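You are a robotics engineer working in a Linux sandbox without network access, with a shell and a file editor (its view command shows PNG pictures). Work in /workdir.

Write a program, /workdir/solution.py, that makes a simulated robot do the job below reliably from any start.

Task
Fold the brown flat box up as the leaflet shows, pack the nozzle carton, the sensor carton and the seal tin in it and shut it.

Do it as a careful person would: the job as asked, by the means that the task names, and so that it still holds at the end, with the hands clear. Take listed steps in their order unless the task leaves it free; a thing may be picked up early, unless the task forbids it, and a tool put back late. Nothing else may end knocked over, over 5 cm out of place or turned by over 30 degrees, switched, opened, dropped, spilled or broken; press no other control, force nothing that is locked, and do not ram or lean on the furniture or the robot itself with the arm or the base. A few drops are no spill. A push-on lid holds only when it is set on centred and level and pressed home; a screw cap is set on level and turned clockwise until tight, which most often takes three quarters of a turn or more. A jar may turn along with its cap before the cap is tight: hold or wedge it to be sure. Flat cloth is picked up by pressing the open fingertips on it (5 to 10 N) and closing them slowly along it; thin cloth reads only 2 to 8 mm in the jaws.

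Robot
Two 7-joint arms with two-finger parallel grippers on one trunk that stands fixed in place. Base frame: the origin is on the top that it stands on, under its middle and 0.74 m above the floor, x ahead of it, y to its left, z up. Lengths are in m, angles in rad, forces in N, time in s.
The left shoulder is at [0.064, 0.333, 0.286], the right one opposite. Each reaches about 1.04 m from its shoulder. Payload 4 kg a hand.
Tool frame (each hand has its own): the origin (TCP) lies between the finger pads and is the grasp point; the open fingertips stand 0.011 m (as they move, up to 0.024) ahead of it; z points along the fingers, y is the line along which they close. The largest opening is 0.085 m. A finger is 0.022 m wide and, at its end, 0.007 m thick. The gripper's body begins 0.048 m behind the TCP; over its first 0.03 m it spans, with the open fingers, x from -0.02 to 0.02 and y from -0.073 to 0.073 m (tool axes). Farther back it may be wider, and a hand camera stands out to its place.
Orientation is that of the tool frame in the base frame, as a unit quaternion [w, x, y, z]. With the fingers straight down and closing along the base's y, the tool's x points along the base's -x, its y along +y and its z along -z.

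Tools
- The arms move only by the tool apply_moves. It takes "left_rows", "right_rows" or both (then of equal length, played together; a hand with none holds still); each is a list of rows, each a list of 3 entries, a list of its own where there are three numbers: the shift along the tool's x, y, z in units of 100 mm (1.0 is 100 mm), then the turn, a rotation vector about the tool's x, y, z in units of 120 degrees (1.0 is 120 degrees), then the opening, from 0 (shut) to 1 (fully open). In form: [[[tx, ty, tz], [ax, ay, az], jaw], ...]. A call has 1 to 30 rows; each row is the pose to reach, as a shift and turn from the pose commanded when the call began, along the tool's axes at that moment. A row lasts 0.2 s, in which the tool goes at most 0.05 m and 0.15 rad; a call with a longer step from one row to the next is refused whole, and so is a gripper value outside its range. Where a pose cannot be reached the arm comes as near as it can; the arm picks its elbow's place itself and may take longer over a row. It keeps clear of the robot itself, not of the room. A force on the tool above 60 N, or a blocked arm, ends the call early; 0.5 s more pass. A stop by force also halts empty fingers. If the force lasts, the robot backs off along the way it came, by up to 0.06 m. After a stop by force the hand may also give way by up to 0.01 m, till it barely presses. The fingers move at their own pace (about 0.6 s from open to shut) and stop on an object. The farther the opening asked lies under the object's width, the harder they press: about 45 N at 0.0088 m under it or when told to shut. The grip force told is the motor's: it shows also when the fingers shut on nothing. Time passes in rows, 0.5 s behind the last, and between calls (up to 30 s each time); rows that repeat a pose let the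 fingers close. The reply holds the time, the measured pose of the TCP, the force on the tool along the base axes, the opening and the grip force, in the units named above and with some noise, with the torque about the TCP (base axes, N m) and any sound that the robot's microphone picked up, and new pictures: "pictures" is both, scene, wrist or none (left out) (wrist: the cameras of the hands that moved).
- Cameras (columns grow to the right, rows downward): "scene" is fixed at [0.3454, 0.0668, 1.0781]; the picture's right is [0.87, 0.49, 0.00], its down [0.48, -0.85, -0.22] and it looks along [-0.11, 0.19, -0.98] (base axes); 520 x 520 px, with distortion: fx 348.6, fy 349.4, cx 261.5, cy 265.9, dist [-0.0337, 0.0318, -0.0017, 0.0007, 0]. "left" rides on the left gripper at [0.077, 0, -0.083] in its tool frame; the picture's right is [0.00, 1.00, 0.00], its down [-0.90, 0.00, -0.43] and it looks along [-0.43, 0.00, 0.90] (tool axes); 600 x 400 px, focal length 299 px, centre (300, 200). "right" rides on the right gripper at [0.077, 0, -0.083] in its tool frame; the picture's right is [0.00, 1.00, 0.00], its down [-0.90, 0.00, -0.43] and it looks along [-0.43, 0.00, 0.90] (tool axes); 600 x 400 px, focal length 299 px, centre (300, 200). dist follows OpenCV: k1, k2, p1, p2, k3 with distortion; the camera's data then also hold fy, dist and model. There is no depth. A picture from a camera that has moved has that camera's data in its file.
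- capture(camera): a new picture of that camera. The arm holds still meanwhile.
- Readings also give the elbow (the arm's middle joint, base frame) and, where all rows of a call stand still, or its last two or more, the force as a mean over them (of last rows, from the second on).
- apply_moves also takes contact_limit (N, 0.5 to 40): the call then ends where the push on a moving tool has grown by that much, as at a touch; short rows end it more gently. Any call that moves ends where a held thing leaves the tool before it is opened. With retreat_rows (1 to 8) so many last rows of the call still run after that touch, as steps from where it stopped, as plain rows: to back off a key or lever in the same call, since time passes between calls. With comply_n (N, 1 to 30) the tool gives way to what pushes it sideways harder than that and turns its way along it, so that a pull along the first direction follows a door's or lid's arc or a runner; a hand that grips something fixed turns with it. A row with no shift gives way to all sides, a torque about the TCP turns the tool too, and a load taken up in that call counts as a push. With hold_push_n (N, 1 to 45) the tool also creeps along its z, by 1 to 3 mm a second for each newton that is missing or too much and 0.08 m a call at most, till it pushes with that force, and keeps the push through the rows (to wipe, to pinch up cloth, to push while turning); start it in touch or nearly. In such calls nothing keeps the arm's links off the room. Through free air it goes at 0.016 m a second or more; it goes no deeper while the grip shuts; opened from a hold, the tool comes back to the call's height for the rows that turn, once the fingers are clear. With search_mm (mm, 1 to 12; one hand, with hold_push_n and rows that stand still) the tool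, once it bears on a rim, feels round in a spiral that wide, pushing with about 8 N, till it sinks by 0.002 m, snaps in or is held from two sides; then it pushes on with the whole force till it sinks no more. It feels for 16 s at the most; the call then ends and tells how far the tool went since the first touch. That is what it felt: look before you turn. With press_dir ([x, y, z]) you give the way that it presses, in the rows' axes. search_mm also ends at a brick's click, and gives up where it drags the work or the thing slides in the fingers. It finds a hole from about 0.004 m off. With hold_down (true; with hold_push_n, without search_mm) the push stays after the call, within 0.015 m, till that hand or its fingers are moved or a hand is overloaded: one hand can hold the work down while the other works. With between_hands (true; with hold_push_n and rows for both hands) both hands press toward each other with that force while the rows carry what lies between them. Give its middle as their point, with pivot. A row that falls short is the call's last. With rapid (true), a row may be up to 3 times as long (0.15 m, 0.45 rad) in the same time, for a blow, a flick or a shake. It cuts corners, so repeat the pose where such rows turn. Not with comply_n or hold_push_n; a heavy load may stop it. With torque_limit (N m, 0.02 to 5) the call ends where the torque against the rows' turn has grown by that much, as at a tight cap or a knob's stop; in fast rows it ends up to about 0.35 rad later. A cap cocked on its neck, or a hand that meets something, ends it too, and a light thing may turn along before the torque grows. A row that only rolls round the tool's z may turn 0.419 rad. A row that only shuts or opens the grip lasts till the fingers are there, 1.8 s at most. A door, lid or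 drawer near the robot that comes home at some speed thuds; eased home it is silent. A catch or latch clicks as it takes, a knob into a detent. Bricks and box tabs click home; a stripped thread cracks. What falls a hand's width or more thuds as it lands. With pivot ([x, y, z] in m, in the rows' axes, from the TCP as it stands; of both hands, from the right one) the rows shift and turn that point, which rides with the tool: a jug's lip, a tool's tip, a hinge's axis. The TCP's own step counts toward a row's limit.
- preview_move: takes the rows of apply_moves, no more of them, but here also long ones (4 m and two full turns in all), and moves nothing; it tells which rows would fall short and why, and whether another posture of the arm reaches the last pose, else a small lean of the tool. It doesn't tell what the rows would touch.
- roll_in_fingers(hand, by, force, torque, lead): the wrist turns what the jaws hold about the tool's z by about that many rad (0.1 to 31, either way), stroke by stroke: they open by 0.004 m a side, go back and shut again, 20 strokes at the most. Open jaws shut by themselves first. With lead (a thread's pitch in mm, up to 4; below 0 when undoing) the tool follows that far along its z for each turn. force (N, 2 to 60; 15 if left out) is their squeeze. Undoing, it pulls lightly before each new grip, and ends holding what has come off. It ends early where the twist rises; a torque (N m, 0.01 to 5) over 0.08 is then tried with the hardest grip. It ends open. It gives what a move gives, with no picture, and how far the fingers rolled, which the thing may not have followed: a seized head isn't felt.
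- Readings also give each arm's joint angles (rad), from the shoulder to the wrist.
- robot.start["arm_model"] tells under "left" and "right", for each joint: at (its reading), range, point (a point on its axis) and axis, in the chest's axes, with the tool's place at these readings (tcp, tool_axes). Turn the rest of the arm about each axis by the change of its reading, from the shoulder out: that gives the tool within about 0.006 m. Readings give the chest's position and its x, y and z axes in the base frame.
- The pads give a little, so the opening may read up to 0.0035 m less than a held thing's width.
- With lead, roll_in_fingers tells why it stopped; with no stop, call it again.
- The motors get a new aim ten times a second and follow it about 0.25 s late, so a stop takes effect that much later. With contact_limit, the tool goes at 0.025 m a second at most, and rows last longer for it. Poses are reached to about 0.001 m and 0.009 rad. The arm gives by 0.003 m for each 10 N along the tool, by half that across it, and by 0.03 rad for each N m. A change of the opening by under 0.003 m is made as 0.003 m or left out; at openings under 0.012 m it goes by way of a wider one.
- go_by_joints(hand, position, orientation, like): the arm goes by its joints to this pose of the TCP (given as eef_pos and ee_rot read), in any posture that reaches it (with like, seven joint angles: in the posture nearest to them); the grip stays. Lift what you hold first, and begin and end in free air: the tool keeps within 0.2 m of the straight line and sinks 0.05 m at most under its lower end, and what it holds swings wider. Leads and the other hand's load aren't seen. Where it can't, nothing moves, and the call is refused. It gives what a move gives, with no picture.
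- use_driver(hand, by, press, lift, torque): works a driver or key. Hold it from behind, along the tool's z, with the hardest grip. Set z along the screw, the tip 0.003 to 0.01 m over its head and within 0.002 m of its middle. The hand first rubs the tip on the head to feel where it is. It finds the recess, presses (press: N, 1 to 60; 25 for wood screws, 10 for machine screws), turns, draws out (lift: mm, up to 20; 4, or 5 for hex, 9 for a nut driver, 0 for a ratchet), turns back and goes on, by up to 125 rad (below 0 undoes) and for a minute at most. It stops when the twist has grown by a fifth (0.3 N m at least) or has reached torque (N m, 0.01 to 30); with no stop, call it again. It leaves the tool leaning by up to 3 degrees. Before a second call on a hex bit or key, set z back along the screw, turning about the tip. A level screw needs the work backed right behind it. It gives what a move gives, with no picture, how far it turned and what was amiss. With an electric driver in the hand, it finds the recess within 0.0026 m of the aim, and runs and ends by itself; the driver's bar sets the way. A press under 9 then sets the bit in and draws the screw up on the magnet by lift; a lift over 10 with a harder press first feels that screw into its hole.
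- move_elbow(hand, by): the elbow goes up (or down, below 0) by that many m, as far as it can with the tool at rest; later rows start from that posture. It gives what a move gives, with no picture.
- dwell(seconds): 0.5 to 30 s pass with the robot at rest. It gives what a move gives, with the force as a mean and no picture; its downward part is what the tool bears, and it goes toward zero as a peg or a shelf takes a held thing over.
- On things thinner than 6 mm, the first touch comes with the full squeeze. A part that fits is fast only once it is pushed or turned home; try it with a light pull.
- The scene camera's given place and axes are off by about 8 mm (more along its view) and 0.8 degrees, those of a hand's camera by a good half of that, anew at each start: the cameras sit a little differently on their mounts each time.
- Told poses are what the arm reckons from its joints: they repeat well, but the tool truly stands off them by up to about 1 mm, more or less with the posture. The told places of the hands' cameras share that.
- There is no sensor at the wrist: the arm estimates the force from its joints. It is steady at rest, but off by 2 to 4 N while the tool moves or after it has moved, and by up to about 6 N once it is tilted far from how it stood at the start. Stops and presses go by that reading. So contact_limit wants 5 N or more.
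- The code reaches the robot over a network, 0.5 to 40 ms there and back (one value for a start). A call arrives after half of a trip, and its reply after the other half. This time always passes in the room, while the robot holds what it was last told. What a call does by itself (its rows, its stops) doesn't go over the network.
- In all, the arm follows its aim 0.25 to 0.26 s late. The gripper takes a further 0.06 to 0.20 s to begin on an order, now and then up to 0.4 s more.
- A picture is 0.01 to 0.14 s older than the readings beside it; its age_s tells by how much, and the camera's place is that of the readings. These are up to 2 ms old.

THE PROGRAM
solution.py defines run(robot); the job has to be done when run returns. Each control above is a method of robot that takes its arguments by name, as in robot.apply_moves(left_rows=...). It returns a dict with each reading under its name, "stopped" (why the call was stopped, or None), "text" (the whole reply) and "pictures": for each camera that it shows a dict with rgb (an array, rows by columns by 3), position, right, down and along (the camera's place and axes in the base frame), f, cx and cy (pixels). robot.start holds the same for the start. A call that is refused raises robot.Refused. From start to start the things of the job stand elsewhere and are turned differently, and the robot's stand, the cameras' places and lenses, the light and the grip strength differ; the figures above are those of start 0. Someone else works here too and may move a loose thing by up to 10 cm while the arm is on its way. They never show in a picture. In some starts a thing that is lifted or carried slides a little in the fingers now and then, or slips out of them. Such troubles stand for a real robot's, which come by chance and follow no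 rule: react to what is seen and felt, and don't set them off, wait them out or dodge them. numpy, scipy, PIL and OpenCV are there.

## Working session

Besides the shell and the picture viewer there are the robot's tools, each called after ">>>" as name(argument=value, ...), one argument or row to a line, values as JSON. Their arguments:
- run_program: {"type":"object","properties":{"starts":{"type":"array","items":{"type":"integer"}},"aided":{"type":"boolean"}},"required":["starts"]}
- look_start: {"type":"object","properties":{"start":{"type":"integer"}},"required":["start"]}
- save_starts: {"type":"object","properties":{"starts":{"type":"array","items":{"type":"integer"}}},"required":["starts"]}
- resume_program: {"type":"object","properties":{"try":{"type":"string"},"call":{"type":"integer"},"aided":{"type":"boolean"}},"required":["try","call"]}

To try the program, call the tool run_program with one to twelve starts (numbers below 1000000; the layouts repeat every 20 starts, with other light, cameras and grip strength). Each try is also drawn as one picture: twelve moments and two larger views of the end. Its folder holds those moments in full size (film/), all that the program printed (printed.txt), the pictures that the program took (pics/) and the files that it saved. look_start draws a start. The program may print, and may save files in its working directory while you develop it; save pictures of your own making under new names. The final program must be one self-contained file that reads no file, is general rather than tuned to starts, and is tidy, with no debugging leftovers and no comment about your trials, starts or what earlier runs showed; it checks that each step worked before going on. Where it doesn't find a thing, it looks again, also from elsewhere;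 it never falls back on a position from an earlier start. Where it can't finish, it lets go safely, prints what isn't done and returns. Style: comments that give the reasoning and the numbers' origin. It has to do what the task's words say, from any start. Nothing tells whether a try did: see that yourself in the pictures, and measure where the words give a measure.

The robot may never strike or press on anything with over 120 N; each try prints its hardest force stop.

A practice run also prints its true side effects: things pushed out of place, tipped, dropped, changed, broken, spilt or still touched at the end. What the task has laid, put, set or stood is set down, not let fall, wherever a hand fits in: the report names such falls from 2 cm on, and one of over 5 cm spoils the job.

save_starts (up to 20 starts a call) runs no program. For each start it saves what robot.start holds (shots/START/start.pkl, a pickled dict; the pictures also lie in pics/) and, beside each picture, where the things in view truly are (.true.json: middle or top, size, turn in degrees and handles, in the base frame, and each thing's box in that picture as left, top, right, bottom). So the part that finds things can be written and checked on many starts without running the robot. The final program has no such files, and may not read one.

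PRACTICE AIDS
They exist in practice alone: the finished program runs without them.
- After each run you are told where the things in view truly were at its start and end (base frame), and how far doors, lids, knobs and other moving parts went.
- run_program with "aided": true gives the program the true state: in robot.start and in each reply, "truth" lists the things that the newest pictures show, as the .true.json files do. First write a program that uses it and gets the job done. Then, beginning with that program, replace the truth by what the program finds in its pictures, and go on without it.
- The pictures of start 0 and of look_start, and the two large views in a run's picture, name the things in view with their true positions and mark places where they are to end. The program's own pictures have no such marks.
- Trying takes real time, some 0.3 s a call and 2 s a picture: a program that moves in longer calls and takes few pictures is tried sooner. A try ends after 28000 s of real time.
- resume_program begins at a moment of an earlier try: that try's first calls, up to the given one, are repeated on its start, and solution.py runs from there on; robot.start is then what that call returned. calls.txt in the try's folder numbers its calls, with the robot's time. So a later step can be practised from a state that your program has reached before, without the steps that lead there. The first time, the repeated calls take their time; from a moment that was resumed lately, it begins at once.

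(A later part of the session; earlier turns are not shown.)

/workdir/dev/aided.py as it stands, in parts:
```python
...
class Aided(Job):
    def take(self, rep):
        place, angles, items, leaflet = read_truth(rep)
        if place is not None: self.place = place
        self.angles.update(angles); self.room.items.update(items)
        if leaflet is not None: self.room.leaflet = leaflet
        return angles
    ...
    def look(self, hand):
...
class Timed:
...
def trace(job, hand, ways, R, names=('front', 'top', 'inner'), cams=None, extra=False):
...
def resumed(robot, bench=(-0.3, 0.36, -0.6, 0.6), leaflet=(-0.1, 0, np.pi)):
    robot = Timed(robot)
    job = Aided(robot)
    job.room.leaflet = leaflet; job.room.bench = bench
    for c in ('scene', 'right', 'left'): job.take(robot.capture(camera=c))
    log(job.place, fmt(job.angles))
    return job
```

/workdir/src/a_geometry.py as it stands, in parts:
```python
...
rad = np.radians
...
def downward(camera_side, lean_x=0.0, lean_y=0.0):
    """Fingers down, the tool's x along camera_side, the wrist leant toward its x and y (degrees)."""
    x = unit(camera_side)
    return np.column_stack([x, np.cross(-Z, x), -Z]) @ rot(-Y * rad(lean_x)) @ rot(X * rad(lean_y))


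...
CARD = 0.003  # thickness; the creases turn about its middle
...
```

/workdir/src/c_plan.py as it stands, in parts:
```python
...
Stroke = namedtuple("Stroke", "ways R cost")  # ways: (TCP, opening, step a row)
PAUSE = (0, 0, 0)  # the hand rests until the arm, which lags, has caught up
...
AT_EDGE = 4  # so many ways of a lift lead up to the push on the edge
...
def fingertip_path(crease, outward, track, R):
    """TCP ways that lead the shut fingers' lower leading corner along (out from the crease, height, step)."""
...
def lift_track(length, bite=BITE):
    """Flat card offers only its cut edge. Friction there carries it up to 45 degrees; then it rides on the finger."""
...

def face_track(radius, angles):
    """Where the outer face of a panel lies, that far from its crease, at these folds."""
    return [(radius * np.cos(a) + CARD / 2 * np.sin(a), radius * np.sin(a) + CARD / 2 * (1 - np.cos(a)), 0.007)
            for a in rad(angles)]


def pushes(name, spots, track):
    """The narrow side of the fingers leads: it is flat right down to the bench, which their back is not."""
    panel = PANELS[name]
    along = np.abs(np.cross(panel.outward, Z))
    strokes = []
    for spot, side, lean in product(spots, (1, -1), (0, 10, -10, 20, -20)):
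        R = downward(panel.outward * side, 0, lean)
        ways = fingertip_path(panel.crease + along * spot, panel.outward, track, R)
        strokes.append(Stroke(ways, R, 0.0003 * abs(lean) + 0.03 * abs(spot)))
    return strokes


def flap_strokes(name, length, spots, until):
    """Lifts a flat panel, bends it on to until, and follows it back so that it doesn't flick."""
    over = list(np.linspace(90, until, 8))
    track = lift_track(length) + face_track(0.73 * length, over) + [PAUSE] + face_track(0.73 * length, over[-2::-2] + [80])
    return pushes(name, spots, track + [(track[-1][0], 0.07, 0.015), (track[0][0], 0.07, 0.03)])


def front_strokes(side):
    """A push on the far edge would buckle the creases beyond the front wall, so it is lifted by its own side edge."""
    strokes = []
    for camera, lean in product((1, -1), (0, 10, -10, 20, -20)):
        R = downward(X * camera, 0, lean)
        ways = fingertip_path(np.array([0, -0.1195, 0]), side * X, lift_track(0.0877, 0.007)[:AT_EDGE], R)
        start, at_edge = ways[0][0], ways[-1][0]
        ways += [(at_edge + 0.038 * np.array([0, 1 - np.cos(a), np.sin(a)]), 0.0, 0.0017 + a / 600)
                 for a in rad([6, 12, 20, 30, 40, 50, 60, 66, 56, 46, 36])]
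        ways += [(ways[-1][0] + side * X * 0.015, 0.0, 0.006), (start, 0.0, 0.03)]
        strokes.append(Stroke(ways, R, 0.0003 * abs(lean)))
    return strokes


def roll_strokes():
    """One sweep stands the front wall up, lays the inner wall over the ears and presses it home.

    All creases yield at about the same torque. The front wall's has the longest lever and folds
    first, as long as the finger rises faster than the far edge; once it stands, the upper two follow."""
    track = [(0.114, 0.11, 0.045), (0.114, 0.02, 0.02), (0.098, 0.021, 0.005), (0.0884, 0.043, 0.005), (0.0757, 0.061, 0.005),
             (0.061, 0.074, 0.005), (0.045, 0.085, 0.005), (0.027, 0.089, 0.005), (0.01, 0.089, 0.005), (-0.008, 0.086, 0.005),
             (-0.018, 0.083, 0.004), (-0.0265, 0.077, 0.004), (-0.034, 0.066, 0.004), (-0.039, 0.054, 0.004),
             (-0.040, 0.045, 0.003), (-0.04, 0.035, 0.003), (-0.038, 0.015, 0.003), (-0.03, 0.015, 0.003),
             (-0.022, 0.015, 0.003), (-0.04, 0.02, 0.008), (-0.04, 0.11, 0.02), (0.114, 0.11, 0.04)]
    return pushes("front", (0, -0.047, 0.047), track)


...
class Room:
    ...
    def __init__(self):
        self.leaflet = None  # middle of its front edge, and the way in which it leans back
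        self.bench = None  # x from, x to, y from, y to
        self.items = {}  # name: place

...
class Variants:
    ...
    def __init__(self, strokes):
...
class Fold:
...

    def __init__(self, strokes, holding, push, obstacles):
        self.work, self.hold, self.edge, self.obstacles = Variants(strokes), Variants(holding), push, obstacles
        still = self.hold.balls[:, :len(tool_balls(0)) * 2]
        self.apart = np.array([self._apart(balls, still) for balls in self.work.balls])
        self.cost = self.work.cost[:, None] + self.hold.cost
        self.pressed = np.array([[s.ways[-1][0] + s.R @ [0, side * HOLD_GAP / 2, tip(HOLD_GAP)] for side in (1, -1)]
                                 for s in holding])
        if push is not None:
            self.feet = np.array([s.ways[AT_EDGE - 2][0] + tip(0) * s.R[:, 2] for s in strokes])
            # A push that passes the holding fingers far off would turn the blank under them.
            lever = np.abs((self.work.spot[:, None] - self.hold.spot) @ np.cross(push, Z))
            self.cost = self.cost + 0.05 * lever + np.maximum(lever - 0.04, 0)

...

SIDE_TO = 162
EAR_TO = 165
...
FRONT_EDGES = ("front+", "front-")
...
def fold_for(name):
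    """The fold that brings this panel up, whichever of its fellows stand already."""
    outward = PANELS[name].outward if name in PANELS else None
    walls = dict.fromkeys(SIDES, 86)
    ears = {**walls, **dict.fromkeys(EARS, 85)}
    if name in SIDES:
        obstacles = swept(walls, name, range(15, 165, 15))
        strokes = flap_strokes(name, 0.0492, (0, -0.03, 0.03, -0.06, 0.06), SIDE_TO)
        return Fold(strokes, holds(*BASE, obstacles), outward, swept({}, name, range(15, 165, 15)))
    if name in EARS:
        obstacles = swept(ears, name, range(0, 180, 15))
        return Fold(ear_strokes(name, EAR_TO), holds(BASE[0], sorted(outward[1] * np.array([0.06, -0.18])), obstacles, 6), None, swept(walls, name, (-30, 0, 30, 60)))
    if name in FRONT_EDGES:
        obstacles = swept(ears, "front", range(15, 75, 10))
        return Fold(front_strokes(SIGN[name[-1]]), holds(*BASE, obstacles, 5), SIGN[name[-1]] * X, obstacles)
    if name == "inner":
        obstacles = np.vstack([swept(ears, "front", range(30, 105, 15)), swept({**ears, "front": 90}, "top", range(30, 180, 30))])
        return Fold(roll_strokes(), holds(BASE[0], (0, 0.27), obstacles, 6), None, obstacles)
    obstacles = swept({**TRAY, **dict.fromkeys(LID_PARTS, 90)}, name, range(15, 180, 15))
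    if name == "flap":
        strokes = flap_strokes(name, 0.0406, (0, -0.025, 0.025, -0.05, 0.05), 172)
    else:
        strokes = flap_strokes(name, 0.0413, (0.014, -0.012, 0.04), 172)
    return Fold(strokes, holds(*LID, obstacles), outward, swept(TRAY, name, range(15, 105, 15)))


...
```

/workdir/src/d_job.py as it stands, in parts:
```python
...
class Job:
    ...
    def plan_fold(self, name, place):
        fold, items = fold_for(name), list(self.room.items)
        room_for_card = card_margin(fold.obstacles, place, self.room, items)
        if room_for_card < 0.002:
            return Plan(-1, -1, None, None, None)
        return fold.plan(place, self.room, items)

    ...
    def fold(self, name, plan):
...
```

```bash
cd /workdir && cat src/d_job.py dev/aided.py dev/t12.py dev/t9.py mk.sh
```

```text
# ---------------------------------------------------------------------------------------------
# The job
# ---------------------------------------------------------------------------------------------

GOOD = 0.003  # a plan with this score is worth taking without moving the box first


class Job:
    def __init__(self, robot):
        self.robot = robot
        self.arms = Arms(robot)
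        self.room = Room()
        self.place = None
        self.angles = {}

    def start(self):
        for hand in HANDS:
            self.arms.rise(hand)
        for hand in sorted(HANDS, key=lambda h: -abs(self.arms.p[h][1])):
            self.arms.park(hand)
            self.arms.elbow_up(hand)

    def in_world(self, stroke, place=None):
        place = self.place if place is None else place
        return [(placed(place, p), gap, step) for p, gap, step in stroke.ways], rot(Z * place[2]) @ stroke.R

    def hover(self, hand, stroke, place=None):
        ways, R = self.in_world(stroke, place)
        p, gap, _ = ways[0]
        self.arms.rise(hand)
        self.arms.swing(hand, np.array([p[0], p[1], HIGH]), R, gap)

    def perform(self, hand, stroke, place=None, **options):
        return self.arms.follow(hand, *self.in_world(stroke, place), **options)

    def plan_fold(self, name, place):
        fold, items = fold_for(name), list(self.room.items)
        room_for_card = card_margin(fold.obstacles, place, self.room, items)
        if room_for_card < 0.002:
            return Plan(-1, -1, None, None, None)
        return fold.plan(place, self.room, items)

    def hold_down(self, hand, stroke):
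        """Presses with about 28 N. The arm's stiffness varies with its posture, from 2 to 3 N a mm."""
        arms = self.arms
        self.hover(hand, stroke)
        free = arms.force(hand)[2]
        self.perform(hand, stroke)
        missing = 28 - (arms.force(hand)[2] - free)
        log("   hold force", arms.force(hand), free, "give %.4f" % (arms.measured(hand)[0] - arms.p[hand])[2])
        if missing > 20:
            raise Snag("the holding hand found no card")
        if missing > 3:
            arms.go(hand, arms.p[hand] - Z * missing / 2400, step=0.004)

    def lift(self, hand, stroke, outward):
        """Feels where the cut edge is, by how far the arm gives, and makes the stroke from there."""
        arms = self.arms
        ways, R = self.in_world(stroke)
        outward = rot(Z * self.place[2]) @ outward
        arms.follow(hand, ways[:AT_EDGE], R)
        shift = np.zeros(3)
        bite = (ways[AT_EDGE - 2][0] - ways[AT_EDGE - 1][0]) @ outward - 0.008
        for _ in range(3):
            give = (arms.measured(hand)[0] - arms.p[hand]) @ outward
            log("   give %.4f" % give, arms.force(hand))
            # A sixth of the bite goes into the pads and the blank's creep.
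            shift += outward * (1.2 * give - bite)
            if give > 0.003:
                if self.name in FRONT_EDGES:
                    return trace(self, hand, [(p + shift, gap, step) for p, gap, step in ways[AT_EDGE - 1:]], R)
                return arms.follow(hand, [(p + shift, gap, step) for p, gap, step in ways[AT_EDGE - 1:]], R)
            arms.go(hand, ways[AT_EDGE - 1][0] + shift, step=0.003)
        raise Snag("the finger found no edge")

    def fold(self, name, plan):
        hand, holder = plan.hand, OTHER[plan.hand]
        log("fold", name, hand, "score %.4f margin %.4f" % plan[:2], "lean", plan.stroke.R[:, 2].round(2), plan.hold.R[:, 2].round(2), "hold", plan.hold.ways[-1][0].round(3), "at", plan.stroke.ways[2 % len(plan.stroke.ways)][0].round(3))
        self.arms.park(hand)
        self.hold_down(holder, plan.hold)
        self.hover(hand, plan.stroke)
        self.watch(name, True)
        if name == "inner":
            trace(self, hand, *self.in_world(plan.stroke), names=('front', 'top', 'inner', 'front ear+', 'front ear-', 'side+', 'side-'))
        elif fold_for(name).edge is None:
            self.perform(hand, plan.stroke)
        else:
            self.lift(hand, plan.stroke, fold_for(name).edge)
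        self.watch(name, False)
        self.arms.park(hand)
        self.arms.rise(holder)
        self.look(holder)

    def slide(self, plan, end):
        hand, arms = plan.hand, self.arms
        log("slide", np.round(self.place, 3), "->", np.round(end, 3), hand, plan.score)
        arms.park(OTHER[hand])
        self.hover(hand, plan.stroke)
        self.perform(hand, plan.stroke)
        arms.grip(hand, 0.0)
        if not 0.0005 < arms.opening(hand) < 0.008:
            log("opening", arms.opening(hand))
        p, R = plan.stroke.ways[-1][0], plan.stroke.R
        count = int(np.hypot(*np.subtract(end, self.place)[:2]) / 0.012 + abs(wrap(end[2] - self.place[2])) / 0.05) + 2
        stages = [between(self.place, end, f) for f in np.arange(1, count + 1) / count]
        arms.play(hand, [(placed(place, p), rot(Z * place[2]) @ R, 0.0) for place in stages], carrying=True)
        arms.grip(hand, 0.04)
        arms.rise(hand)
        self.place = np.array(end)
        self.look(hand)

    def move_for(self, names, later):
        """Slides the box to where one of these folds can be made, and as many as may be of those that follow."""
        items = list(self.room.items)
        points = card_points(self.angles)
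        walls = [name for name in SIDES if self.angles.get(name, 0) > 60]
        square = np.round(self.place[2] / np.pi) * np.pi
        found = []
        for x, y, turn in product(np.arange(0.06, 0.29, 0.015), np.arange(-0.25, 0.26, 0.025), rad([0, 12, -12])):
            place = np.array([x, y, square + turn])
            if card_margin(points, place, self.room, items) < 0.008:
                continue
            scores = [self.plan_fold(name, place).score for name in names]
            if max(scores) < -0.02:
                continue
            worth = max(scores) + sum(0.01 for s in scores if s > GOOD + 0.003)
            if min(scores) > GOOD:
                for name in later:
                    if self.plan_fold(name, place).score > GOOD + 0.003:
                        worth += 0.004
            found.append((worth - 0.02 * np.hypot(x - self.place[0], y - self.place[1]) - 0.005 * abs(turn), place))
        for _, place in sorted(found, key=lambda f: -f[0])[:60]:
            plan = plan_slide(walls, points, self.place, place, self.room, items)
            if plan:
                return self.slide(plan, place)
        raise GiveUp("no room to fold the " + " or ".join(names))

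    def fold_all(self, names, later=()):
        names = list(names)
        moved = False
        while names:
            plans = {name: self.plan_fold(name, self.place) for name in names}
            name = max(plans, key=lambda n: plans[n].score)
            stuck = moved or not any(self.angles.get(side, 0) > 60 for side in SIDES)
            if plans[name].score > GOOD or (stuck and plans[name].hand):
                self.fold(name, plans[name])
                names.remove(name)
                moved = False
            else:
                self.move_for(names, later)
                moved = True


import time
T0 = time.time()
def log(*a): print('[%3.0f]' % (time.time() - T0), *a, flush=True)
np.set_printoptions(precision=4, suppress=True, linewidth=200)
NAMES = {'right side': 'side+', 'left side': 'side-', 'right front ear': 'front ear+', 'left front ear': 'front ear-', 'right back ear': 'back ear+', 'left back ear': 'back ear-',
         'front wall': 'front', 'wall top': 'top', 'inner wall': 'inner', 'back wall': 'back', 'lid': 'lid', 'right lid wing': 'wing+', 'left lid wing': 'wing-', 'lid flap': 'flap'}
def read_truth(rep):
    place, angles, items, leaflet = None, {}, {}, None
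    T = {t['name'].replace('brown flat box', 'box').replace('box ', ''): t for t in rep.get('truth') or []}
    for n, t in T.items():
        if n in NAMES: angles[NAMES[n]] = t['now']
        if n in ITEMS: items[n] = np.array([*t['centre'][:2], rad(t['yaw'])])
        if n == 'leaflet':
            a = rad(t['yaw'] + 90); leaflet = np.array([*(np.array(t['centre'][:2]) - 0.0965 * heading(a)[:2]), a])
    if 'box' in T:
        t = T['box']; A = [np.zeros(2)]; B = [np.array(t['centre'][:2])]
        fr = panel_frames(angles)
        for n, k in NAMES.items():
            if n in T and (PANELS[k].parent == 'base' or PANELS[k].parent in angles and k in ('lid', 'top') or (k in ('flap', 'wing+', 'wing-') and 'lid' in angles and 'back' in angles)):
                R, s = fr[k]; A.append((R @ PANELS[k].crease + s)[:2]); B.append(np.array(T[n]['pivot'][:2]))
        A, B = np.array(A), np.array(B); yaw = rad(t['yaw'])
        if len(A) > 2:
            a, b = A - A.mean(0), B - B.mean(0)
            yaw += np.clip(wrap(np.arctan2((a[:, 0] * b[:, 1] - a[:, 1] * b[:, 0]).sum(), (a * b).sum()) - yaw), -rad(0.5), rad(0.5))
        c = B.mean(0) - (rot(Z * yaw)[:2, :2] @ A.mean(0))
        place = np.array([*c, yaw])
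        if t.get('tilt'): log('   TILT', t['tilt'])
    return place, angles, items, leaflet
def fmt(angles): return ' '.join('%s=%.0f' % (k.replace(' ', '_'), v) for k, v in sorted(angles.items()) if abs(v) > 1.5)

def view_pose(eye, target, camera_side):
    along = unit(np.asarray(target, float) - eye)
    down = -np.asarray(camera_side, float); down = unit(down - along * (down @ along))
    a = rad(13); Ct = np.column_stack([[0, 1, 0], [-np.cos(a), 0, -np.sin(a)], [-np.sin(a), 0, np.cos(a)]])
    R = np.column_stack([np.cross(down, along), down, along]) @ Ct.T
    return np.asarray(eye) - R @ np.array([0.077, 0, -0.083]), R

class Aided(Job):
    def take(self, rep):
        place, angles, items, leaflet = read_truth(rep)
        if place is not None: self.place = place
        self.angles.update(angles); self.room.items.update(items)
        if leaflet is not None: self.room.leaflet = leaflet
        return angles
    watched = ()
    def __init__(self, robot):
        super().__init__(robot); self.arms.on_pause = self.on_pause; self.name = ''
    def on_pause(self, hand):
        a = self.arms
        log('   pause #%d' % self.robot.n, unplaced(self.place, a.measured(hand)[0]), 'give', a.measured(hand)[0] - a.p[hand], a.force(hand), a.opening(hand), a.sounds)
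        if any(w == self.name for w in self.peeked): self.peek('', hand)
    peeked = ()
    def watch(self, name, on):
        self.name = name
        on = on and any(w in name for w in self.watched)
        self.arms.batch = 5 if on else 30; self.robot.loud = on
    def peek(self, tag, hand=None):
        seen = {}
        for c in ('left', 'right', 'scene'):
            if c == 'scene' or self.arms.p[c][2] < 0.3: seen.update(read_truth(self.robot.capture(camera=c))[1])
        log('   peek #%d' % self.robot.n, tag, fmt(seen))
    def look(self, hand):
        self.arms.park(OTHER[hand]); self.arms.rise(hand)
        c = placed(self.place, [0, 0.06, 0])
        R = downward(X); p = np.array([max(c[0] + 0.03, 0.25), c[1], HIGH])
        if np.hypot(*(p - SHOULDER[hand])[:2]) < 0.26: p[0] = 0.32
        self.arms.swing(hand, p, R)
        self.take(self.robot.capture(camera=hand))
        log('   look #%d t=%.0f' % (self.robot.n, self.arms.reading['time']), self.place, fmt(self.angles), self.arms.sounds); self.arms.sounds = ''

class Timed:
    def __init__(s, r): s.r = r; s.start = r.start; s.Refused = r.Refused; s.t = r.start['time']; s.n = 0; s.loud = False
    def __getattr__(s, k):
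        f = getattr(s.r, k)
        def g(**kw):
            t = time.time(); rep = f(**kw); s.n += 1
            rows = kw.get('left_rows') or kw.get('right_rows') or []
            h = 'left' if 'left_rows' in kw else 'right'
            if s.loud and 'time' in rep:
                log('      #%d' % s.n, k, h if rows else '', len(rows), 'sim %.1f real %.1f' % (rep['time'] - s.t, time.time() - t), rep.get(h + '_eef_pos') if rows else '', rep.get(h + '_contact_force') if rows else '', rep.get(h + '_finger_gap') if rows else '')
            for line in rep['text'].split('\n'):
                if 'out of reach' in line or 'heard' in line or 'stopped' in line: log('   !! #%d' % s.n, line[:230])
            s.t = rep.get('time', s.t)
            return rep
        return g

def trace(job, hand, ways, R, names=('front', 'top', 'inner'), cams=None, extra=False):
    a = job.arms
    for p, gap, step in ways:
        a.go(hand, p, R, gap, step or 0.04)
        seen = {}
        for c in cams or (hand,):
            seen.update(read_truth(job.robot.capture(camera=c))[1])
        m = a.measured(hand)[0]
        log('  #%d' % job.robot.n, unplaced(job.place, m), 'give', ((m - a.p[hand]) * 1000).round(1), a.force(hand), a.opening(hand), ' '.join('%s=%s' % (n, round(seen[n]) if n in seen else '?') for n in names), a.sounds)
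        a.sounds = ''
def resumed(robot, bench=(-0.3, 0.36, -0.6, 0.6), leaflet=(-0.1, 0, np.pi)):
    robot = Timed(robot)
    job = Aided(robot)
    job.room.leaflet = leaflet; job.room.bench = bench
    for c in ('scene', 'right', 'left'): job.take(robot.capture(camera=c))
    log(job.place, fmt(job.angles))
    return job
def run(robot):
    job = resumed(robot); arms = job.arms
    plans = {n: job.plan_fold(n, job.place) for n in FRONT_EDGES}
    n = max(plans, key=lambda n: plans[n].score)
    job.fold(n, plans[n])
    job.fold('inner', job.plan_fold('inner', job.place))
def run(robot):
    robot = Timed(robot)
    job = Aided(robot); job.peeked = ('side-',)
    job.room.leaflet = (-0.1, 0, np.pi); job.room.bench = (-0.3, 0.36, -0.6, 0.6)
    job.take(robot.start)
    job.start()
    job.look('left')
    job.fold('side-', job.plan_fold('side-', job.place))
    if job.angles['side-'] < 83: return
    job.fold_all(['side+'], EARS + ('front',))
    job.fold_all(EARS, ('front',))
    job.fold_all(['front'], [])
#!/bin/sh
cd /workdir && cat src/a_geometry.py src/c_plan.py src/d_job.py dev/aided.py "$@" > solution.py
```

>>> resume_program(
  try="runs/028_start2",
  call=112,
  aided=true,
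)

```text
start 2: the program ran to its end; ended at 410 s after 96 calls; force stops 0; side effects: none; picture: runs/030_start2/film.png
truly, at the start (base frame, m): brown flat box middle [0.218, -0.082, 0.002], turned -4.0 degrees; nozzle carton middle [0.22, -0.401, 0.01], turned 21.0 degrees; brown flat box inside top [0.218, -0.08, 0.003], turned -4.0 degrees; seal tin middle [0.001, -0.168, 0.01], turned 114.0 degrees; brown flat box right front ear middle [0.321, -0.198, 0.002], turned to -0.0 degrees (shut 90.0, open 0.0); brown flat box right back ear middle [0.337, 0.015, 0.002], turned to 0.0 degrees (shut 90.0, open 0.0); brown flat box right lid wing middle [0.335, 0.12, 0.002], turned to 0.0 degrees (shut 90.0, open 0.0); brown flat box right side middle [0.329, -0.091, 0.002], turned to 0.0 degrees (shut 90.0, open 0.0); brown flat box inner wall middle [0.206, -0.243, 0.002], turned to 0.0 degrees (shut 90.0, open 0.0); brown flat box wall top middle [0.208, -0.216, 0.002], turned to -0.0 degrees (shut 90.0, open 0.0); brown flat box front wall middle [0.21, -0.188, 0.002], turned to -0.0 degrees (shut 90.0, open 0.0); brown flat box back wall middle [0.227, 0.024, 0.002], turned to -0.0 degrees (shut 90.0, open 0.0); brown flat box lid middle [0.234, 0.125, 0.002], turned to 0.0 degrees (shut 90.0, open 0.0)
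truly, at the end (base frame, m): brown flat box middle [0.253, -0.077, 0.002], turned 0.0 degrees; nozzle carton middle [0.22, -0.401, 0.01], turned 21.0 degrees; brown flat box inside top [0.253, -0.076, 0.003], turned 0.0 degrees; sensor carton middle [0.19, 0.428, 0.01], turned -68.0 degrees; seal tin middle [0.001, -0.168, 0.01], turned 114.0 degrees; brown flat box right back ear middle [0.315, 0.002, 0.029], turned to 87.7 degrees (shut 90.0, open 0.0); brown flat box right side middle [0.343, -0.077, 0.026], turned to 83.5 degrees (shut 90.0, open 0.0); brown flat box left back ear middle [0.191, 0.002, 0.029], turned to 86.4 degrees (shut 90.0, open 0.0); brown flat box left side middle [0.164, -0.078, 0.026], turned to 82.9 degrees (shut 90.0, open 0.0); brown flat box back wall middle [0.253, 0.029, 0.002], turned to 0.0 degrees (shut 90.0, open 0.0); brown flat box right front ear middle [0.314, -0.16, 0.029], turned to 81.7 degrees (shut 90.0, open 0.0); brown flat box left front ear middle [0.193, -0.159, 0.029], turned to 84.5 degrees (shut 90.0, open 0.0); brown flat box lid middle [0.252, 0.13, 0.002], turned to -0.0 degrees (shut 90.0, open 0.0); brown flat box right lid wing middle [0.353, 0.133, 0.002], turned to 0.4 degrees (shut 90.0, open 0.0); brown flat box front wall middle [0.254, -0.184, 0.002], turned to 0.0 degrees (shut 90.0, open 0.0); brown flat box wall top middle [0.254, -0.212, 0.002], turned to -0.1 degrees (shut 90.0, open 0.0)
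truly, parts that move: brown flat box right front ear turns from 90 (shut) to 0 (open) degrees: -0 at the start, -0 to 85.2 on the way, 81.7 at the end; brown flat box right back ear turns from 90 (shut) to 0 (open) degrees: 0 at the start, 0 to 87.7 on the way, 87.7 at the end; brown flat box right lid wing turns from 90 (shut) to 0 (open) degrees: 0 at the start, 0 to 0.4 on the way, 0.4 at the end; brown flat box right side turns from 90 (shut) to 0 (open) degrees: 0 at the start, 0 to 83.5 on the way, 83.5 at the end; brown flat box inner wall turns from 90 (shut) to 0 (open) degrees: 0 at the start, 0 to 0.3 on the way, 0.3 at the end; brown flat box wall top turns from 90 (shut) to 0 (open) degrees: -0 at the start, -0.1 to -0 on the way, -0.1 at the end; brown flat box front wall turns from 90 (shut) to 0 (open) degrees: -0 at the start, -0 to 8.5 on the way, 0 at the end; brown flat box back wall turns from 90 (shut) to 0 (open) degrees: -0 at the start, -0 to 0.1 on the way, 0 at the end
de-=83 
[143]   #62 [ 0.0492 -0.1201  0.1137] give [-2.  -0.6 -0.2] [ 0.3 -2.  -2.2] 0.0 front=0 top=0 inner=0 front ear+=85 front ear-=84 side+=84 side-=83 
[147]   #64 [ 0.0498 -0.1026  0.1138] give [-1.4 -0.1 -0.1] [-1.  -1.7 -1. ] 0.0 front=0 top=0 inner=0 front ear+=85 front ear-=84 side+=84 side-=83 
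[151]   #66 [ 0.0492 -0.0846  0.1106] give [-2.  -0.1 -0.3] [ 1.5 -2.1  0.8] 0.0 front=0 top=0 inner=0 front ear+=85 front ear-=84 side+=84 side-=83 
[154]   #68 [ 0.0491 -0.075   0.1074] give [-2.  -0.5 -0.5] [ 0.3 -2.3  0.9] 0.0 front=0 top=0 inner=0 front ear+=85 front ear-=84 side+=84 side-=83 
[157]   #70 [ 0.0491 -0.0661  0.1014] give [-2.1 -0.1 -0.5] [-0.6 -2.2  0.6] 0.0 front=0 top=0 inner=0 front ear+=85 front ear-=84 side+=84 side-=83 
[160]   #72 [ 0.0489 -0.0584  0.0904] give [-2.3  0.1 -0.5] [ 0.7 -1.1  0.8] 0.0 front=0 top=0 inner=0 front ear+=85 front ear-=84 side+=84 side-=83 
[164]   #74 [ 0.049  -0.0538  0.0789] give [-2.2 -0.3  0. ] [ 0.4 -1.5  0.9] 0.0 front=0 top=0 inner=0 front ear+=85 front ear-=84 side+=84 side-=83 
[167]   #76 [ 0.0491 -0.0534  0.0691] give [-2.  -0.9 -0.8] [ 0.1 -0.9  1. ] 0.0 front=0 top=0 inner=0 front ear+=85 front ear-=84 side+=84 side-=83 
[170]   #78 [ 0.0492 -0.0531  0.059 ] give [-1.9 -0.6 -0.9] [-0.2 -1.   0.6] 0.0 front=0 top=0 inner=0 front ear+=85 front ear-=84 side+=84 side-=83 
[175]   #80 [ 0.0487 -0.0555  0.0396] give [-2.5 -1.  -0.3] [-0.5  0.3  0.7] 0.0 front=0 top=0 inner=0 front ear+=85 front ear-=84 side+=84 side-=83 
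[178]   #82 [ 0.0482 -0.0633  0.0397] give [-3.  -0.8 -0.2] [-0.5  1.9  0. ] 0.0 front=0 top=0 inner=0 front ear+=85 front ear-=84 side+=84 side-=83 
[181]   #84 [ 0.0492 -0.0705  0.0395] give [-1.9 -0.  -0.4] [-0.1  1.3  0. ] 0.0 front=0 top=0 inner=0 front ear+=82 front ear-=84 side+=84 side-=83 
[184]   #86 [ 0.049  -0.0525  0.0444] give [-2.1 -0.  -0.5] [ 0.4 -1.9 -0.6] 0.0 front=0 top=0 inner=0 front ear+=82 front ear-=84 side+=84 side-=83 
[188]   #88 [ 0.0488 -0.0526  0.1352] give [-2.3 -0.1  0.3] [ 0.2  0.2 -2.3] 0.0 front=0 top=0 inner=? front ear+=82 front ear-=84 side+=84 side-=83 
[192]   #90 [ 0.0491 -0.2072  0.1346] give [-2.  -0.7 -0.3] [ 0.5  1.8 -0.5] 0.0 front=? top=0 inner=0 front ear+=82 front ear-=84 side+=84 side-=83 
[200]    !! #93 stopped in row 3 (left hand): the held thing left the tool; the commanded pose is now the measured one
[204]    look #96 t=410 [ 0.2534 -0.0774  0.0056] back_ear+=88 back_ear-=86 front_ear+=82 front_ear-=84 side+=84 side-=83
```

```bash
cd /workdir && cut -c1-200 runs/030_start2/printed.txt | head -60
```

```text
[  3] [ 0.2533 -0.0764  0.0066] back_ear+=88 back_ear-=86 front_ear+=85 front_ear-=85 side+=84 side-=83
[  5] fold front+ right score 0.0003 margin 0.0200 lean [ 0.  0. -1.] [-0.   -0.41 -0.91] hold [-0.013 -0.058  0.014] at [ 0.107 -0.12   0.023]
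[ 14]    hold force [-0.4  5.4 20.9] -1.5 give 0.0099
[ 26]    give 0.0064 [10.7 -1.2  2.4]
[ 29]   #10 [ 0.098  -0.1189  0.0241] give [5.6 0.6 1.6] [ 9.8 -2.8  2.8] 0.0 front=0 top=0 inner=0 
[ 33]   #12 [ 0.0978 -0.1192  0.0261] give [ 5.4  0.1 -0.4] [ 7.8 -1.3 -2.3] 0.0 front=3 top=0 inner=0 
[ 37]   #14 [ 0.0973 -0.1187  0.0299] give [ 4.9  0.  -0.5] [ 7.7 -1.7 -4.6] 0.0 front=8 top=0 inner=0 
[ 41]   #16 [ 0.0923 -0.1171  0.0351] give [-0.1  0.1 -0.4] [ 0.7  0.8 -1.2] 0.0 front=0 top=0 inner=0 
[ 44]   #18 [ 0.0925 -0.1148  0.0413] give [ 0.  -0.4 -0.2] [ 0.1 -0.4 -1.7] 0.0 front=0 top=0 inner=0 
[ 47]   #20 [ 0.0922 -0.1105  0.0469] give [-0.2  0.1 -0. ] [-1.2 -2.1 -2. ] 0.0 front=0 top=0 inner=0 
[ 51]   #22 [ 0.0926 -0.1057  0.0517] give [0.2 0.3 0.1] [-0.8 -1.7 -1.1] 0.0 front=0 top=0 inner=0 
[ 53]   #24 [ 0.0928 -0.1005  0.0556] give [0.4 0.  0.2] [ 0.  -1.5 -1.5] 0.0 front=0 top=0 inner=0 
[ 56]   #26 [ 0.0924 -0.0967  0.0569] give [-0.   0.3 -0.3] [ 1.  -0.8 -0.4] 0.0 front=0 top=0 inner=0 
[ 59]   #28 [ 0.092  -0.1032  0.0538] give [-0.4 -0.4 -0.2] [ 0.6  0.6 -0.6] 0.0 front=0 top=0 inner=0 
[ 62]   #30 [ 0.0924 -0.1081  0.0502] give [-0.  -0.2  0.4] [ 0.2  2.2 -0.1] 0.0 front=0 top=0 inner=0 
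[ 65]   #32 [ 0.0926 -0.1119  0.0446] give [ 0.2  0.4 -0.2] [0.  0.7 1.5] 0.0 front=0 top=0 inner=0 
[ 68]   #34 [ 0.1072 -0.1124  0.0452] give [-0.2 -0.1  0.4] [-2.2  0.4 -0.8] 0.0 front=0 top=0 inner=0 
[ 71]   #36 [ 0.1073 -0.1196  0.0947] give [-0.1 -0.1  0.7] [-1.3  0.3 -1.1] 0.0 front=0 top=0 inner=0 
[ 81]    !! #39 stopped in row 3 (left hand): the held thing left the tool; the commanded pose is now the measured one
[ 89]    look #42 t=361 [ 0.2532 -0.0774  0.0045] back_ear+=88 back_ear-=86 front_ear+=85 front_ear-=84 side+=84 side-=83 
[ 94] fold inner right score 0.0156 margin 0.0200 lean [-0.17  0.   -0.98] [ 0.  0. -1.] hold [-0.024  0.074  0.011] at [ 0.051 -0.19   0.046]
[105]    hold force [-2.1  3.6 23.4] -0.8 give 0.0099
[116]   #48 [ 0.0497 -0.2064  0.1349] give [-1.4  0.1  0. ] [ 0.3 -0.5  0.3] 0.0 front=? top=0 inner=0 front ear+=85 front ear-=84 side+=84 side-=83 
[120]   #50 [ 0.0491 -0.2068  0.0449] give [-2.  -0.3  0. ] [ 0.3 -0.3  1. ] 0.0 front=0 top=0 inner=0 front ear+=85 front ear-=? side+=84 side-=83 
[124]   #52 [ 0.0495 -0.1907  0.0459] give [-1.7 -0.2  0. ] [ 0.6 -1.4 -0.3] 0.0 front=0 top=0 inner=0 front ear+=85 front ear-=84 side+=84 side-=83 
[128]   #54 [ 0.0502 -0.1814  0.068 ] give [-0.9 -0.5  0.1] [-0.7 -1.1 -1.8] 0.0 front=0 top=0 inner=0 front ear+=85 front ear-=84 side+=84 side-=83 
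[132]   #56 [ 0.0498 -0.1678  0.0862] give [-1.4  0.4  0.3] [ 0.4 -1.1 -1.8] 0.0 front=0 top=0 inner=0 front ear+=85 front ear-=84 side+=84 side-=83 
[136]   #58 [ 0.0501 -0.1538  0.0987] give [-1.1 -0.3 -0.2] [ 1.  -1.2 -1.7] 0.0 front=0 top=0 inner=0 front ear+=85 front ear-=84 side+=84 side-=83 
[140]   #60 [ 0.05   -0.1379  0.1102] give [-1.1 -0.4  0.3] [-0.5 -1.6 -1.2] 0.0 front=0 top=0 inner=0 front ear+=85 front ear-=84 side+=84 side-=83 
[143]   #62 [ 0.0492 -0.1201  0.1137] give [-2.  -0.6 -0.2] [ 0.3 -2.  -2.2] 0.0 front=0 top=0 inner=0 front ear+=85 front ear-=84 side+=84 side-=83 
[147]   #64 [ 0.0498 -0.1026  0.1138] give [-1.4 -0.1 -0.1] [-1.  -1.7 -1. ] 0.0 front=0 top=0 inner=0 front ear+=85 front ear-=84 side+=84 side-=83 
[151]   #66 [ 0.0492 -0.0846  0.1106] give [-2.  -0.1 -0.3] [ 1.5 -2.1  0.8] 0.0 front=0 top=0 inner=0 front ear+=85 front ear-=84 side+=84 side-=83 
[154]   #68 [ 0.0491 -0.075   0.1074] give [-2.  -0.5 -0.5] [ 0.3 -2.3  0.9] 0.0 front=0 top=0 inner=0 front ear+=85 front ear-=84 side+=84 side-=83 
[157]   #70 [ 0.0491 -0.0661  0.1014] give [-2.1 -0.1 -0.5] [-0.6 -2.2  0.6] 0.0 front=0 top=0 inner=0 front ear+=85 front ear-=84 side+=84 side-=83 
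[160]   #72 [ 0.0489 -0.0584  0.0904] give [-2.3  0.1 -0.5] [ 0.7 -1.1  0.8] 0.0 front=0 top=0 inner=0 front ear+=85 front ear-=84 side+=84 side-=83 
[164]   #74 [ 0.049  -0.0538  0.0789] give [-2.2 -0.3  0. ] [ 0.4 -1.5  0.9] 0.0 front=0 top=0 inner=0 front ear+=85 front ear-=84 side+=84 side-=83 
[167]   #76 [ 0.0491 -0.0534  0.0691] give [-2.  -0.9 -0.8] [ 0.1 -0.9  1. ] 0.0 front=0 top=0 inner=0 front ear+=85 front ear-=84 side+=84 side-=83 
[170]   #78 [ 0.0492 -0.0531  0.059 ] give [-1.9 -0.6 -0.9] [-0.2 -1.   0.6] 0.0 front=0 top=0 inner=0 front ear+=85 front ear-=84 side+=84 side-=83 
[175]   #80 [ 0.0487 -0.0555  0.0396] give [-2.5 -1.  -0.3] [-0.5  0.3  0.7] 0.0 front=0 top=0 inner=0 front ear+=85 front ear-=84 side+=84 side-=83 
[178]   #82 [ 0.0482 -0.0633  0.0397] give [-3.  -0.8 -0.2] [-0.5  1.9  0. ] 0.0 front=0 top=0 inner=0 front ear+=85 front ear-=84 side+=84 side-=83 
[181]   #84 [ 0.0492 -0.0705  0.0395] give [-1.9 -0.  -0.4] [-0.1  1.3  0. ] 0.0 front=0 top=0 inner=0 front ear+=82 front ear-=84 side+=84 side-=83 
[184]   #86 [ 0.049  -0.0525  0.0444] give [-2.1 -0.  -0.5] [ 0.4 -1.9 -0.6] 0.0 front=0 top=0 inner=0 front ear+=82 front ear-=84 side+=84 side-=83 
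[188]   #88 [ 0.0488 -0.0526  0.1352] give [-2.3 -0.1  0.3] [ 0.2  0.2 -2.3] 0.0 front=0 top=0 inner=? front ear+=82 front ear-=84 side+=84 side-=83 
[192]   #90 [ 0.0491 -0.2072  0.1346] give [-2.  -0.7 -0.3] [ 0.5  1.8 -0.5] 0.0 front=? top=0 inner=0 front ear+=82 front ear-=84 side+=84 side-=83 
[200]    !! #93 stopped in row 3 (left hand): the held thing left the tool; the commanded pose is now the measured one
[204]    look #96 t=410 [ 0.2534 -0.0774  0.0056] back_ear+=88 back_ear-=86 front_ear+=82 front_ear-=84 side+=84 side-=83 
```

```bash
cd /workdir && python - <<'E'
import re
s=open('src/c_plan.py').read()
a=s.index('def front_strokes'); b=s.index('def roll_strokes')
s=s[:a]+'''def front_strokes(side):
    """A push on the far edge would buckle the creases beyond the front wall, so they are lifted by a side edge."""
    strokes = []
    for camera, lean in product((1, -1), (0, 10, -10, 20, -20)):
        R = downward(X * camera, 0, lean)
        ways = fingertip_path(np.array([0, -0.170, 0]), side * X, lift_track(0.0816, 0.007)[:AT_EDGE], R)
        start, at_edge = ways[0][0], ways[-1][0]
        ways += [(at_edge + 0.092 * np.array([0, 1 - np.cos(a), np.sin(a)]), 0.0, 0.003 + a / 200)
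                 for a in rad([4, 10, 18, 26, 34, 42, 50, 58, 48, 38, 30])]
        ways += [(ways[-1][0] + side * X * 0.015, 0.0, 0.008), (start, 0.0, 0.03)]
        strokes.append(Stroke(ways, R, 0.0003 * abs(lean)))
    return strokes


'''+s[b:]
s=s.replace('''def __init__(self, strokes, holding, push, obstacles):''','''def __init__(self, strokes, holding, push, obstacles, lever_limit=0.04):''')
s=s.replace("np.maximum(lever - 0.04, 0)","np.maximum(lever - lever_limit, 0)")
s=s.replace("SIGN[name[-1]] * X, obstacles)\n    if name == \"inner\"","SIGN[name[-1]] * X, obstacles, 0.125)\n    if name == \"inner\"")
open('src/c_plan.py','w').write(s)
s=open('src/d_job.py').read()
s=s.replace('''                if self.name in FRONT_EDGES:
                    return trace(self, hand, [(p + shift, gap, step) for p, gap, step in ways[AT_EDGE - 1:]], R)
''','')
open('src/d_job.py','w').write(s)
E
cat > dev/t12.py <<'E'
def run(robot):
    job = resumed(robot); arms = job.arms
    plans = {n: job.plan_fold(n, job.place) for n in FRONT_EDGES}
    n = max(plans, key=lambda n: plans[n].score)
    job.fold(n, plans[n])
    if job.angles['front'] < 10: return
    job.fold('inner', job.plan_fold('inner', job.place))
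E
./mk.sh dev/t12.py
```

```text
(no output)
```

>>> resume_program(
  try="runs/028_start2",
  call=112,
  aided=true,
)

```text
start 2: the program crashed; ended at 389 s after 53 calls; force stops 1, the hardest at 64 N; side effects: kit box is still touched; kit box inner is still touched; kit box back is still touched; picture: runs/031_start2/film.png
truly, at the start (base frame, m): brown flat box middle [0.218, -0.082, 0.002], turned -4.0 degrees; nozzle carton middle [0.22, -0.401, 0.01], turned 21.0 degrees; brown flat box inside top [0.218, -0.08, 0.003], turned -4.0 degrees; seal tin middle [0.001, -0.168, 0.01], turned 114.0 degrees; brown flat box right front ear middle [0.321, -0.198, 0.002], turned to -0.0 degrees (shut 90.0, open 0.0); brown flat box right back ear middle [0.337, 0.015, 0.002], turned to 0.0 degrees (shut 90.0, open 0.0); brown flat box right lid wing middle [0.335, 0.12, 0.002], turned to 0.0 degrees (shut 90.0, open 0.0); brown flat box right side middle [0.329, -0.091, 0.002], turned to 0.0 degrees (shut 90.0, open 0.0); brown flat box inner wall middle [0.206, -0.243, 0.002], turned to 0.0 degrees (shut 90.0, open 0.0); brown flat box wall top middle [0.208, -0.216, 0.002], turned to -0.0 degrees (shut 90.0, open 0.0); brown flat box front wall middle [0.21, -0.188, 0.002], turned to -0.0 degrees (shut 90.0, open 0.0); brown flat box back wall middle [0.227, 0.024, 0.002], turned to -0.0 degrees (shut 90.0, open 0.0); brown flat box lid middle [0.234, 0.125, 0.002], turned to 0.0 degrees (shut 90.0, open 0.0)
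truly, at the end (base frame, m): brown flat box middle [0.253, -0.077, 0.002], turned 0.0 degrees; nozzle carton middle [0.22, -0.401, 0.01], turned 21.0 degrees; brown flat box inside top [0.253, -0.075, 0.003], turned 0.0 degrees; sensor carton middle [0.19, 0.428, 0.01], turned -68.0 degrees; seal tin middle [0.001, -0.168, 0.01], turned 114.0 degrees; brown flat box left back ear middle [0.192, 0.003, 0.028], turned to 86.4 degrees (shut 90.0, open 0.0); brown flat box back wall middle [0.253, 0.029, 0.002], turned to 0.0 degrees (shut 90.0, open 0.0); brown flat box right front ear middle [0.313, -0.152, 0.029], turned to 96.9 degrees (shut 90.0, open 0.0); brown flat box inner wall middle [0.253, -0.127, 0.053], turned to 28.9 degrees (shut 90.0, open 0.0); brown flat box wall top middle [0.253, -0.155, 0.052], turned to 61.6 degrees (shut 90.0, open 0.0); brown flat box front wall middle [0.253, -0.158, 0.026], turned to 90.9 degrees (shut 90.0, open 0.0); brown flat box right side middle [0.342, -0.077, 0.026], turned to 84.8 degrees (shut 90.0, open 0.0); brown flat box right back ear middle [0.315, 0.002, 0.028], turned to 87.7 degrees (shut 90.0, open 0.0); brown flat box left side middle [0.165, -0.077, 0.026], turned to 84.7 degrees (shut 90.0, open 0.0); brown flat box left front ear middle [0.193, -0.151, 0.029], turned to 97.0 degrees (shut 90.0, open 0.0); brown flat box lid middle [0.253, 0.13, 0.002], turned to -0.0 degrees (shut 90.0, open 0.0)
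truly, parts that move: brown flat box right front ear turns from 90 (shut) to 0 (open) degrees: -0 at the start, -0 to 106.5 on the way, 96.9 at the end; brown flat box right back ear turns from 90 (shut) to 0 (open) degrees: 0 at the start, 0 to 87.7 on the way, 87.7 at the end; brown flat box right lid wing turns from 90 (shut) to 0 (open) degrees: 0 at the start, 0 to 0.4 on the way, 0.4 at the end; brown flat box right side turns from 90 (shut) to 0 (open) degrees: 0 at the start, 0 to 84.8 on the way, 84.8 at the end; brown flat box inner wall turns from 90 (shut) to 0 (open) degrees: 0 at the start, 0 to 33.8 on the way, 28.9 at the end; brown flat box wall top turns from 90 (shut) to 0 (open) degrees: -0 at the start, -0.1 to 61.6 on the way, 61.6 at the end; brown flat box front wall turns from 90 (shut) to 0 (open) degrees: -0 at the start, -0 to 92 on the way, 90.9 at the end; brown flat box back wall turns from 90 (shut) to 0 (open) degrees: -0 at the start, -0 to 0.1 on the way, 0 at the end
op=7 inner=6 front ear+=91 front ear-=91 side+=83 side-=83 
[146]   #42 [ 0.0504 -0.0757  0.1089] give [-0.8 -1.2  1. ] [ 1.  -6.1  2.5] 0.0 front=92 top=14 inner=11 front ear+=106 front ear-=104 side+=83 side-=82 
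[150]   #44 [ 0.0504 -0.0669  0.1034] give [-0.7 -0.9  1.5] [ 0.2 -5.5  4. ] 0.0 front=92 top=29 inner=13 front ear+=106 front ear-=105 side+=83 side-=82 
[153]   #46 [ 0.0505 -0.0579  0.0928] give [-0.7  0.6  1.9] [-0.4 -2.2  5.5] 0.0 front=92 top=50 inner=13 front ear+=106 front ear-=104 side+=83 side-=82 
[157]   #48 [ 0.0506 -0.0546  0.082 ] give [-0.6 -1.1  3.1] [-0.4 -4.7  9.6] 0.0 front=92 top=58 inner=25 front ear+=104 front ear-=103 side+=83 side-=83 
[161]   #50 [ 0.0504 -0.0541  0.0785] give [-0.8 -1.6  8.6] [-2.9 -8.1 23.7] 0.0 front=92 top=56 inner=34 front ear+=104 front ear-=103 side+=84 side-=84 
[165]   #52 [ 0.0504 -0.0538  0.0777] give [-0.8 -1.3 17.8] [-6.8 -7.7 46.8] 0.0 front=92 top=58 inner=34 front ear+=104 front ear-=103 side+=84 side-=84 
[167]    !! #53 stopped in row 4 (right hand): the force on the tool passed its limit at 64 N (the readings are from after the stop); the commanded pose is now the measured one
Traceback (most recent call last):
  File "solution.py", line 973, in run
    job.fold('inner', job.plan_fold('inner', job.place))
    ~~~~~~~~^^^^^^^^^^^^^^^^^^^^^^^^^^^^^^^^^^^^^^^^^^^^
  File "solution.py", line 794, in fold
    trace(self, hand, *self.in_world(plan.stroke), names=('front', 'top', 'inner', 'front ear+', 'front ear-', 'side+', 'side-'))
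    ~~~~~^^^^^^^^^^^^^^^^^^^^^^^^^^^^^^^^^^^^^^^^^^^^^^^^^^^^^^^^^^^^^^^^^^^^^^^^^^^^^^^^^^^^^^^^^^^^^^^^^^^^^^^^^^^^^^^^^^^^^^^^
  File "solution.py", line 953, in trace
    a.go(hand, p, R, gap, step or 0.04)
    ~~~~^^^^^^^^^^^^^^^^^^^^^^^^^^^^^^^
  File "solution.py", line 267, in go
    return self.play(hand, self.line(hand, np.asarray(p, float), R, gap, step), **options)
           ~~~~~~~~~^^^^^^^^^^^^^^^^^^^^^^^^^^^^^^^^^^^^^^^^^^^^^^^^^^^^^^^^^^^^^^^^^^^^^^
  File "solution.py", line 255, in play
    raise Snag(stopped or f"the {hand} hand did not reach its pose")
<run_path>.Snag: stopped in row 4 (right hand): the force on the tool passed its limit at 64 N (the readings are from after the stop); the commanded pose is now the measured one
```

```bash
cd /workdir && cut -c1-200 runs/031_start2/printed.txt | head -24
```

```text
[  3] [ 0.2533 -0.0764  0.0066] back_ear+=88 back_ear-=86 front_ear+=85 front_ear-=85 side+=84 side-=83
[  4] fold front+ right score 0.0111 margin 0.0200 lean [ 0.  0. -1.] [-0.   -0.21 -0.98] hold [-0.013 -0.029  0.013] at [ 0.101 -0.17   0.023]
[ 13]    hold force [-1.3  5.6 18.2] -0.5 give 0.0099
[ 28]    give 0.0064 [9.  0.  4.1]
[ 62]    !! #13 stopped in row 4 (left hand): the held thing left the tool; the commanded pose is now the measured one
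[ 71]    look #16 t=355 [ 0.2527 -0.0777 -0.0035] back_ear+=88 back_ear-=86 front=22 front_ear+=85 front_ear-=85 side+=84 side-=83 
[ 76] fold inner right score 0.0156 margin 0.0200 lean [-0.17  0.   -0.98] [ 0.  0. -1.] hold [-0.024  0.074  0.011] at [ 0.051 -0.19   0.046]
[ 88]    hold force [-2.4  2.  23. ] -0.8 give 0.0100
[102]   #22 [ 0.0499 -0.2069  0.1357] give [-1.3 -0.4  0.8] [-0.3  0.   0.4] 0.0 front=? top=1 inner=1 front ear+=85 front ear-=84 side+=84 side-=83 
[108]   #24 [ 0.05   -0.2072  0.0449] give [-1.2 -0.7  0. ] [-1.2 -1.1  0.2] 0.0 front=22 top=1 inner=1 front ear+=85 front ear-=84 side+=84 side-=83 
[112]   #26 [ 0.0501 -0.191   0.0459] give [-1.1 -0.5  0. ] [ 0.8 -2.3 -0.6] 0.0 front=22 top=1 inner=1 front ear+=85 front ear-=84 side+=84 side-=83 
[117]   #28 [ 0.05   -0.1819  0.0686] give [-1.1 -1.   0.7] [ 0.4 -2.4 -1.9] 0.0 front=32 top=2 inner=1 front ear+=85 front ear-=84 side+=84 side-=83 
[122]   #30 [ 0.0504 -0.1683  0.0867] give [-0.8 -0.1  0.8] [-0.4 -3.  -1.9] 0.0 front=41 top=4 inner=3 front ear+=85 front ear-=84 side+=84 side-=83 
[127]   #32 [ 0.0507 -0.1536  0.0993] give [-0.4 -0.1  0.4] [-0.6 -3.7 -0.7] 0.0 front=49 top=6 inner=6 front ear+=85 front ear-=84 side+=84 side-=83 
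[131]   #34 [ 0.0504 -0.1376  0.1108] give [-0.8 -0.1  0.9] [ 0.  -3.  -0.9] 0.0 front=59 top=6 inner=6 front ear+=85 front ear-=84 side+=84 side-=83 
[135]   #36 [ 0.0502 -0.12    0.114 ] give [-1.  -0.5  0.1] [ 0.  -2.9  0.1] 0.0 front=69 top=7 inner=6 front ear+=86 front ear-=86 side+=83 side-=83 
[139]   #38 [ 0.0498 -0.1026  0.1142] give [-1.3 -0.1  0.3] [ 0.9 -3.  -0.1] 0.0 front=79 top=7 inner=6 front ear+=88 front ear-=88 side+=83 side-=83 
[143]   #40 [ 0.0503 -0.0855  0.1116] give [-0.9 -1.   0.7] [ 0.2 -4.6  0.1] 0.0 front=91 top=7 inner=6 front ear+=91 front ear-=91 side+=83 side-=83 
[146]   #42 [ 0.0504 -0.0757  0.1089] give [-0.8 -1.2  1. ] [ 1.  -6.1  2.5] 0.0 front=92 top=14 inner=11 front ear+=106 front ear-=104 side+=83 side-=82 
[150]   #44 [ 0.0504 -0.0669  0.1034] give [-0.7 -0.9  1.5] [ 0.2 -5.5  4. ] 0.0 front=92 top=29 inner=13 front ear+=106 front ear-=105 side+=83 side-=82 
[153]   #46 [ 0.0505 -0.0579  0.0928] give [-0.7  0.6  1.9] [-0.4 -2.2  5.5] 0.0 front=92 top=50 inner=13 front ear+=106 front ear-=104 side+=83 side-=82 
[157]   #48 [ 0.0506 -0.0546  0.082 ] give [-0.6 -1.1  3.1] [-0.4 -4.7  9.6] 0.0 front=92 top=58 inner=25 front ear+=104 front ear-=103 side+=83 side-=83 
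[161]   #50 [ 0.0504 -0.0541  0.0785] give [-0.8 -1.6  8.6] [-2.9 -8.1 23.7] 0.0 front=92 top=56 inner=34 front ear+=104 front ear-=103 side+=84 side-=84 
[165]   #52 [ 0.0504 -0.0538  0.0777] give [-0.8 -1.3 17.8] [-6.8 -7.7 46.8] 0.0 front=92 top=58 inner=34 front ear+=104 front ear-=103 side+=84 side-=84 
```

```bash
cd /workdir && python - <<'E'
s=open('src/c_plan.py').read()
a=s.index('def face_track'); b=s.index('def pushes')
s=s[:a]+'''def face_track(length, angles):
    """The corner pushes on the outer face, and creeps out to the far edge, where the lever is longest."""
    track = []
    for a in rad(angles):
        radius = length * np.interp(a, rad([100, 160]), [0.73, 1.08])
        track.append((radius * np.cos(a) + CARD / 2 * np.sin(a), min(radius, length) * np.sin(a) + CARD / 2 * (1 - np.cos(a)),
                      0.007 if a < rad(150) else 0.004))
    return track


'''+s[b:]
s=s.replace("face_track(0.73 * length, over) + [PAUSE] + face_track(0.73 * length, over[-2::-2] + [80])","face_track(length, over) + [PAUSE] + face_track(length, over[-2::-2] + [80])")
s=s.replace("SIDE_TO = 162","SIDE_TO = 172").replace("range(15, 165, 15)","range(15, 170, 15)")
open('src/c_plan.py','w').write(s)
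E
cat > dev/t13.py <<'E'
def run(robot):
    robot = Timed(robot)
    job = Aided(robot); job.peeked = ('side-', 'side+')
    job.room.leaflet = (-0.1, 0, np.pi); job.room.bench = (-0.3, 0.36, -0.6, 0.6)
    job.take(robot.start)
    job.start()
    job.look('left')
    job.fold('side-', job.plan_fold('side-', job.place))
E
./mk.sh dev/t13.py
```

```text
(no output)
```

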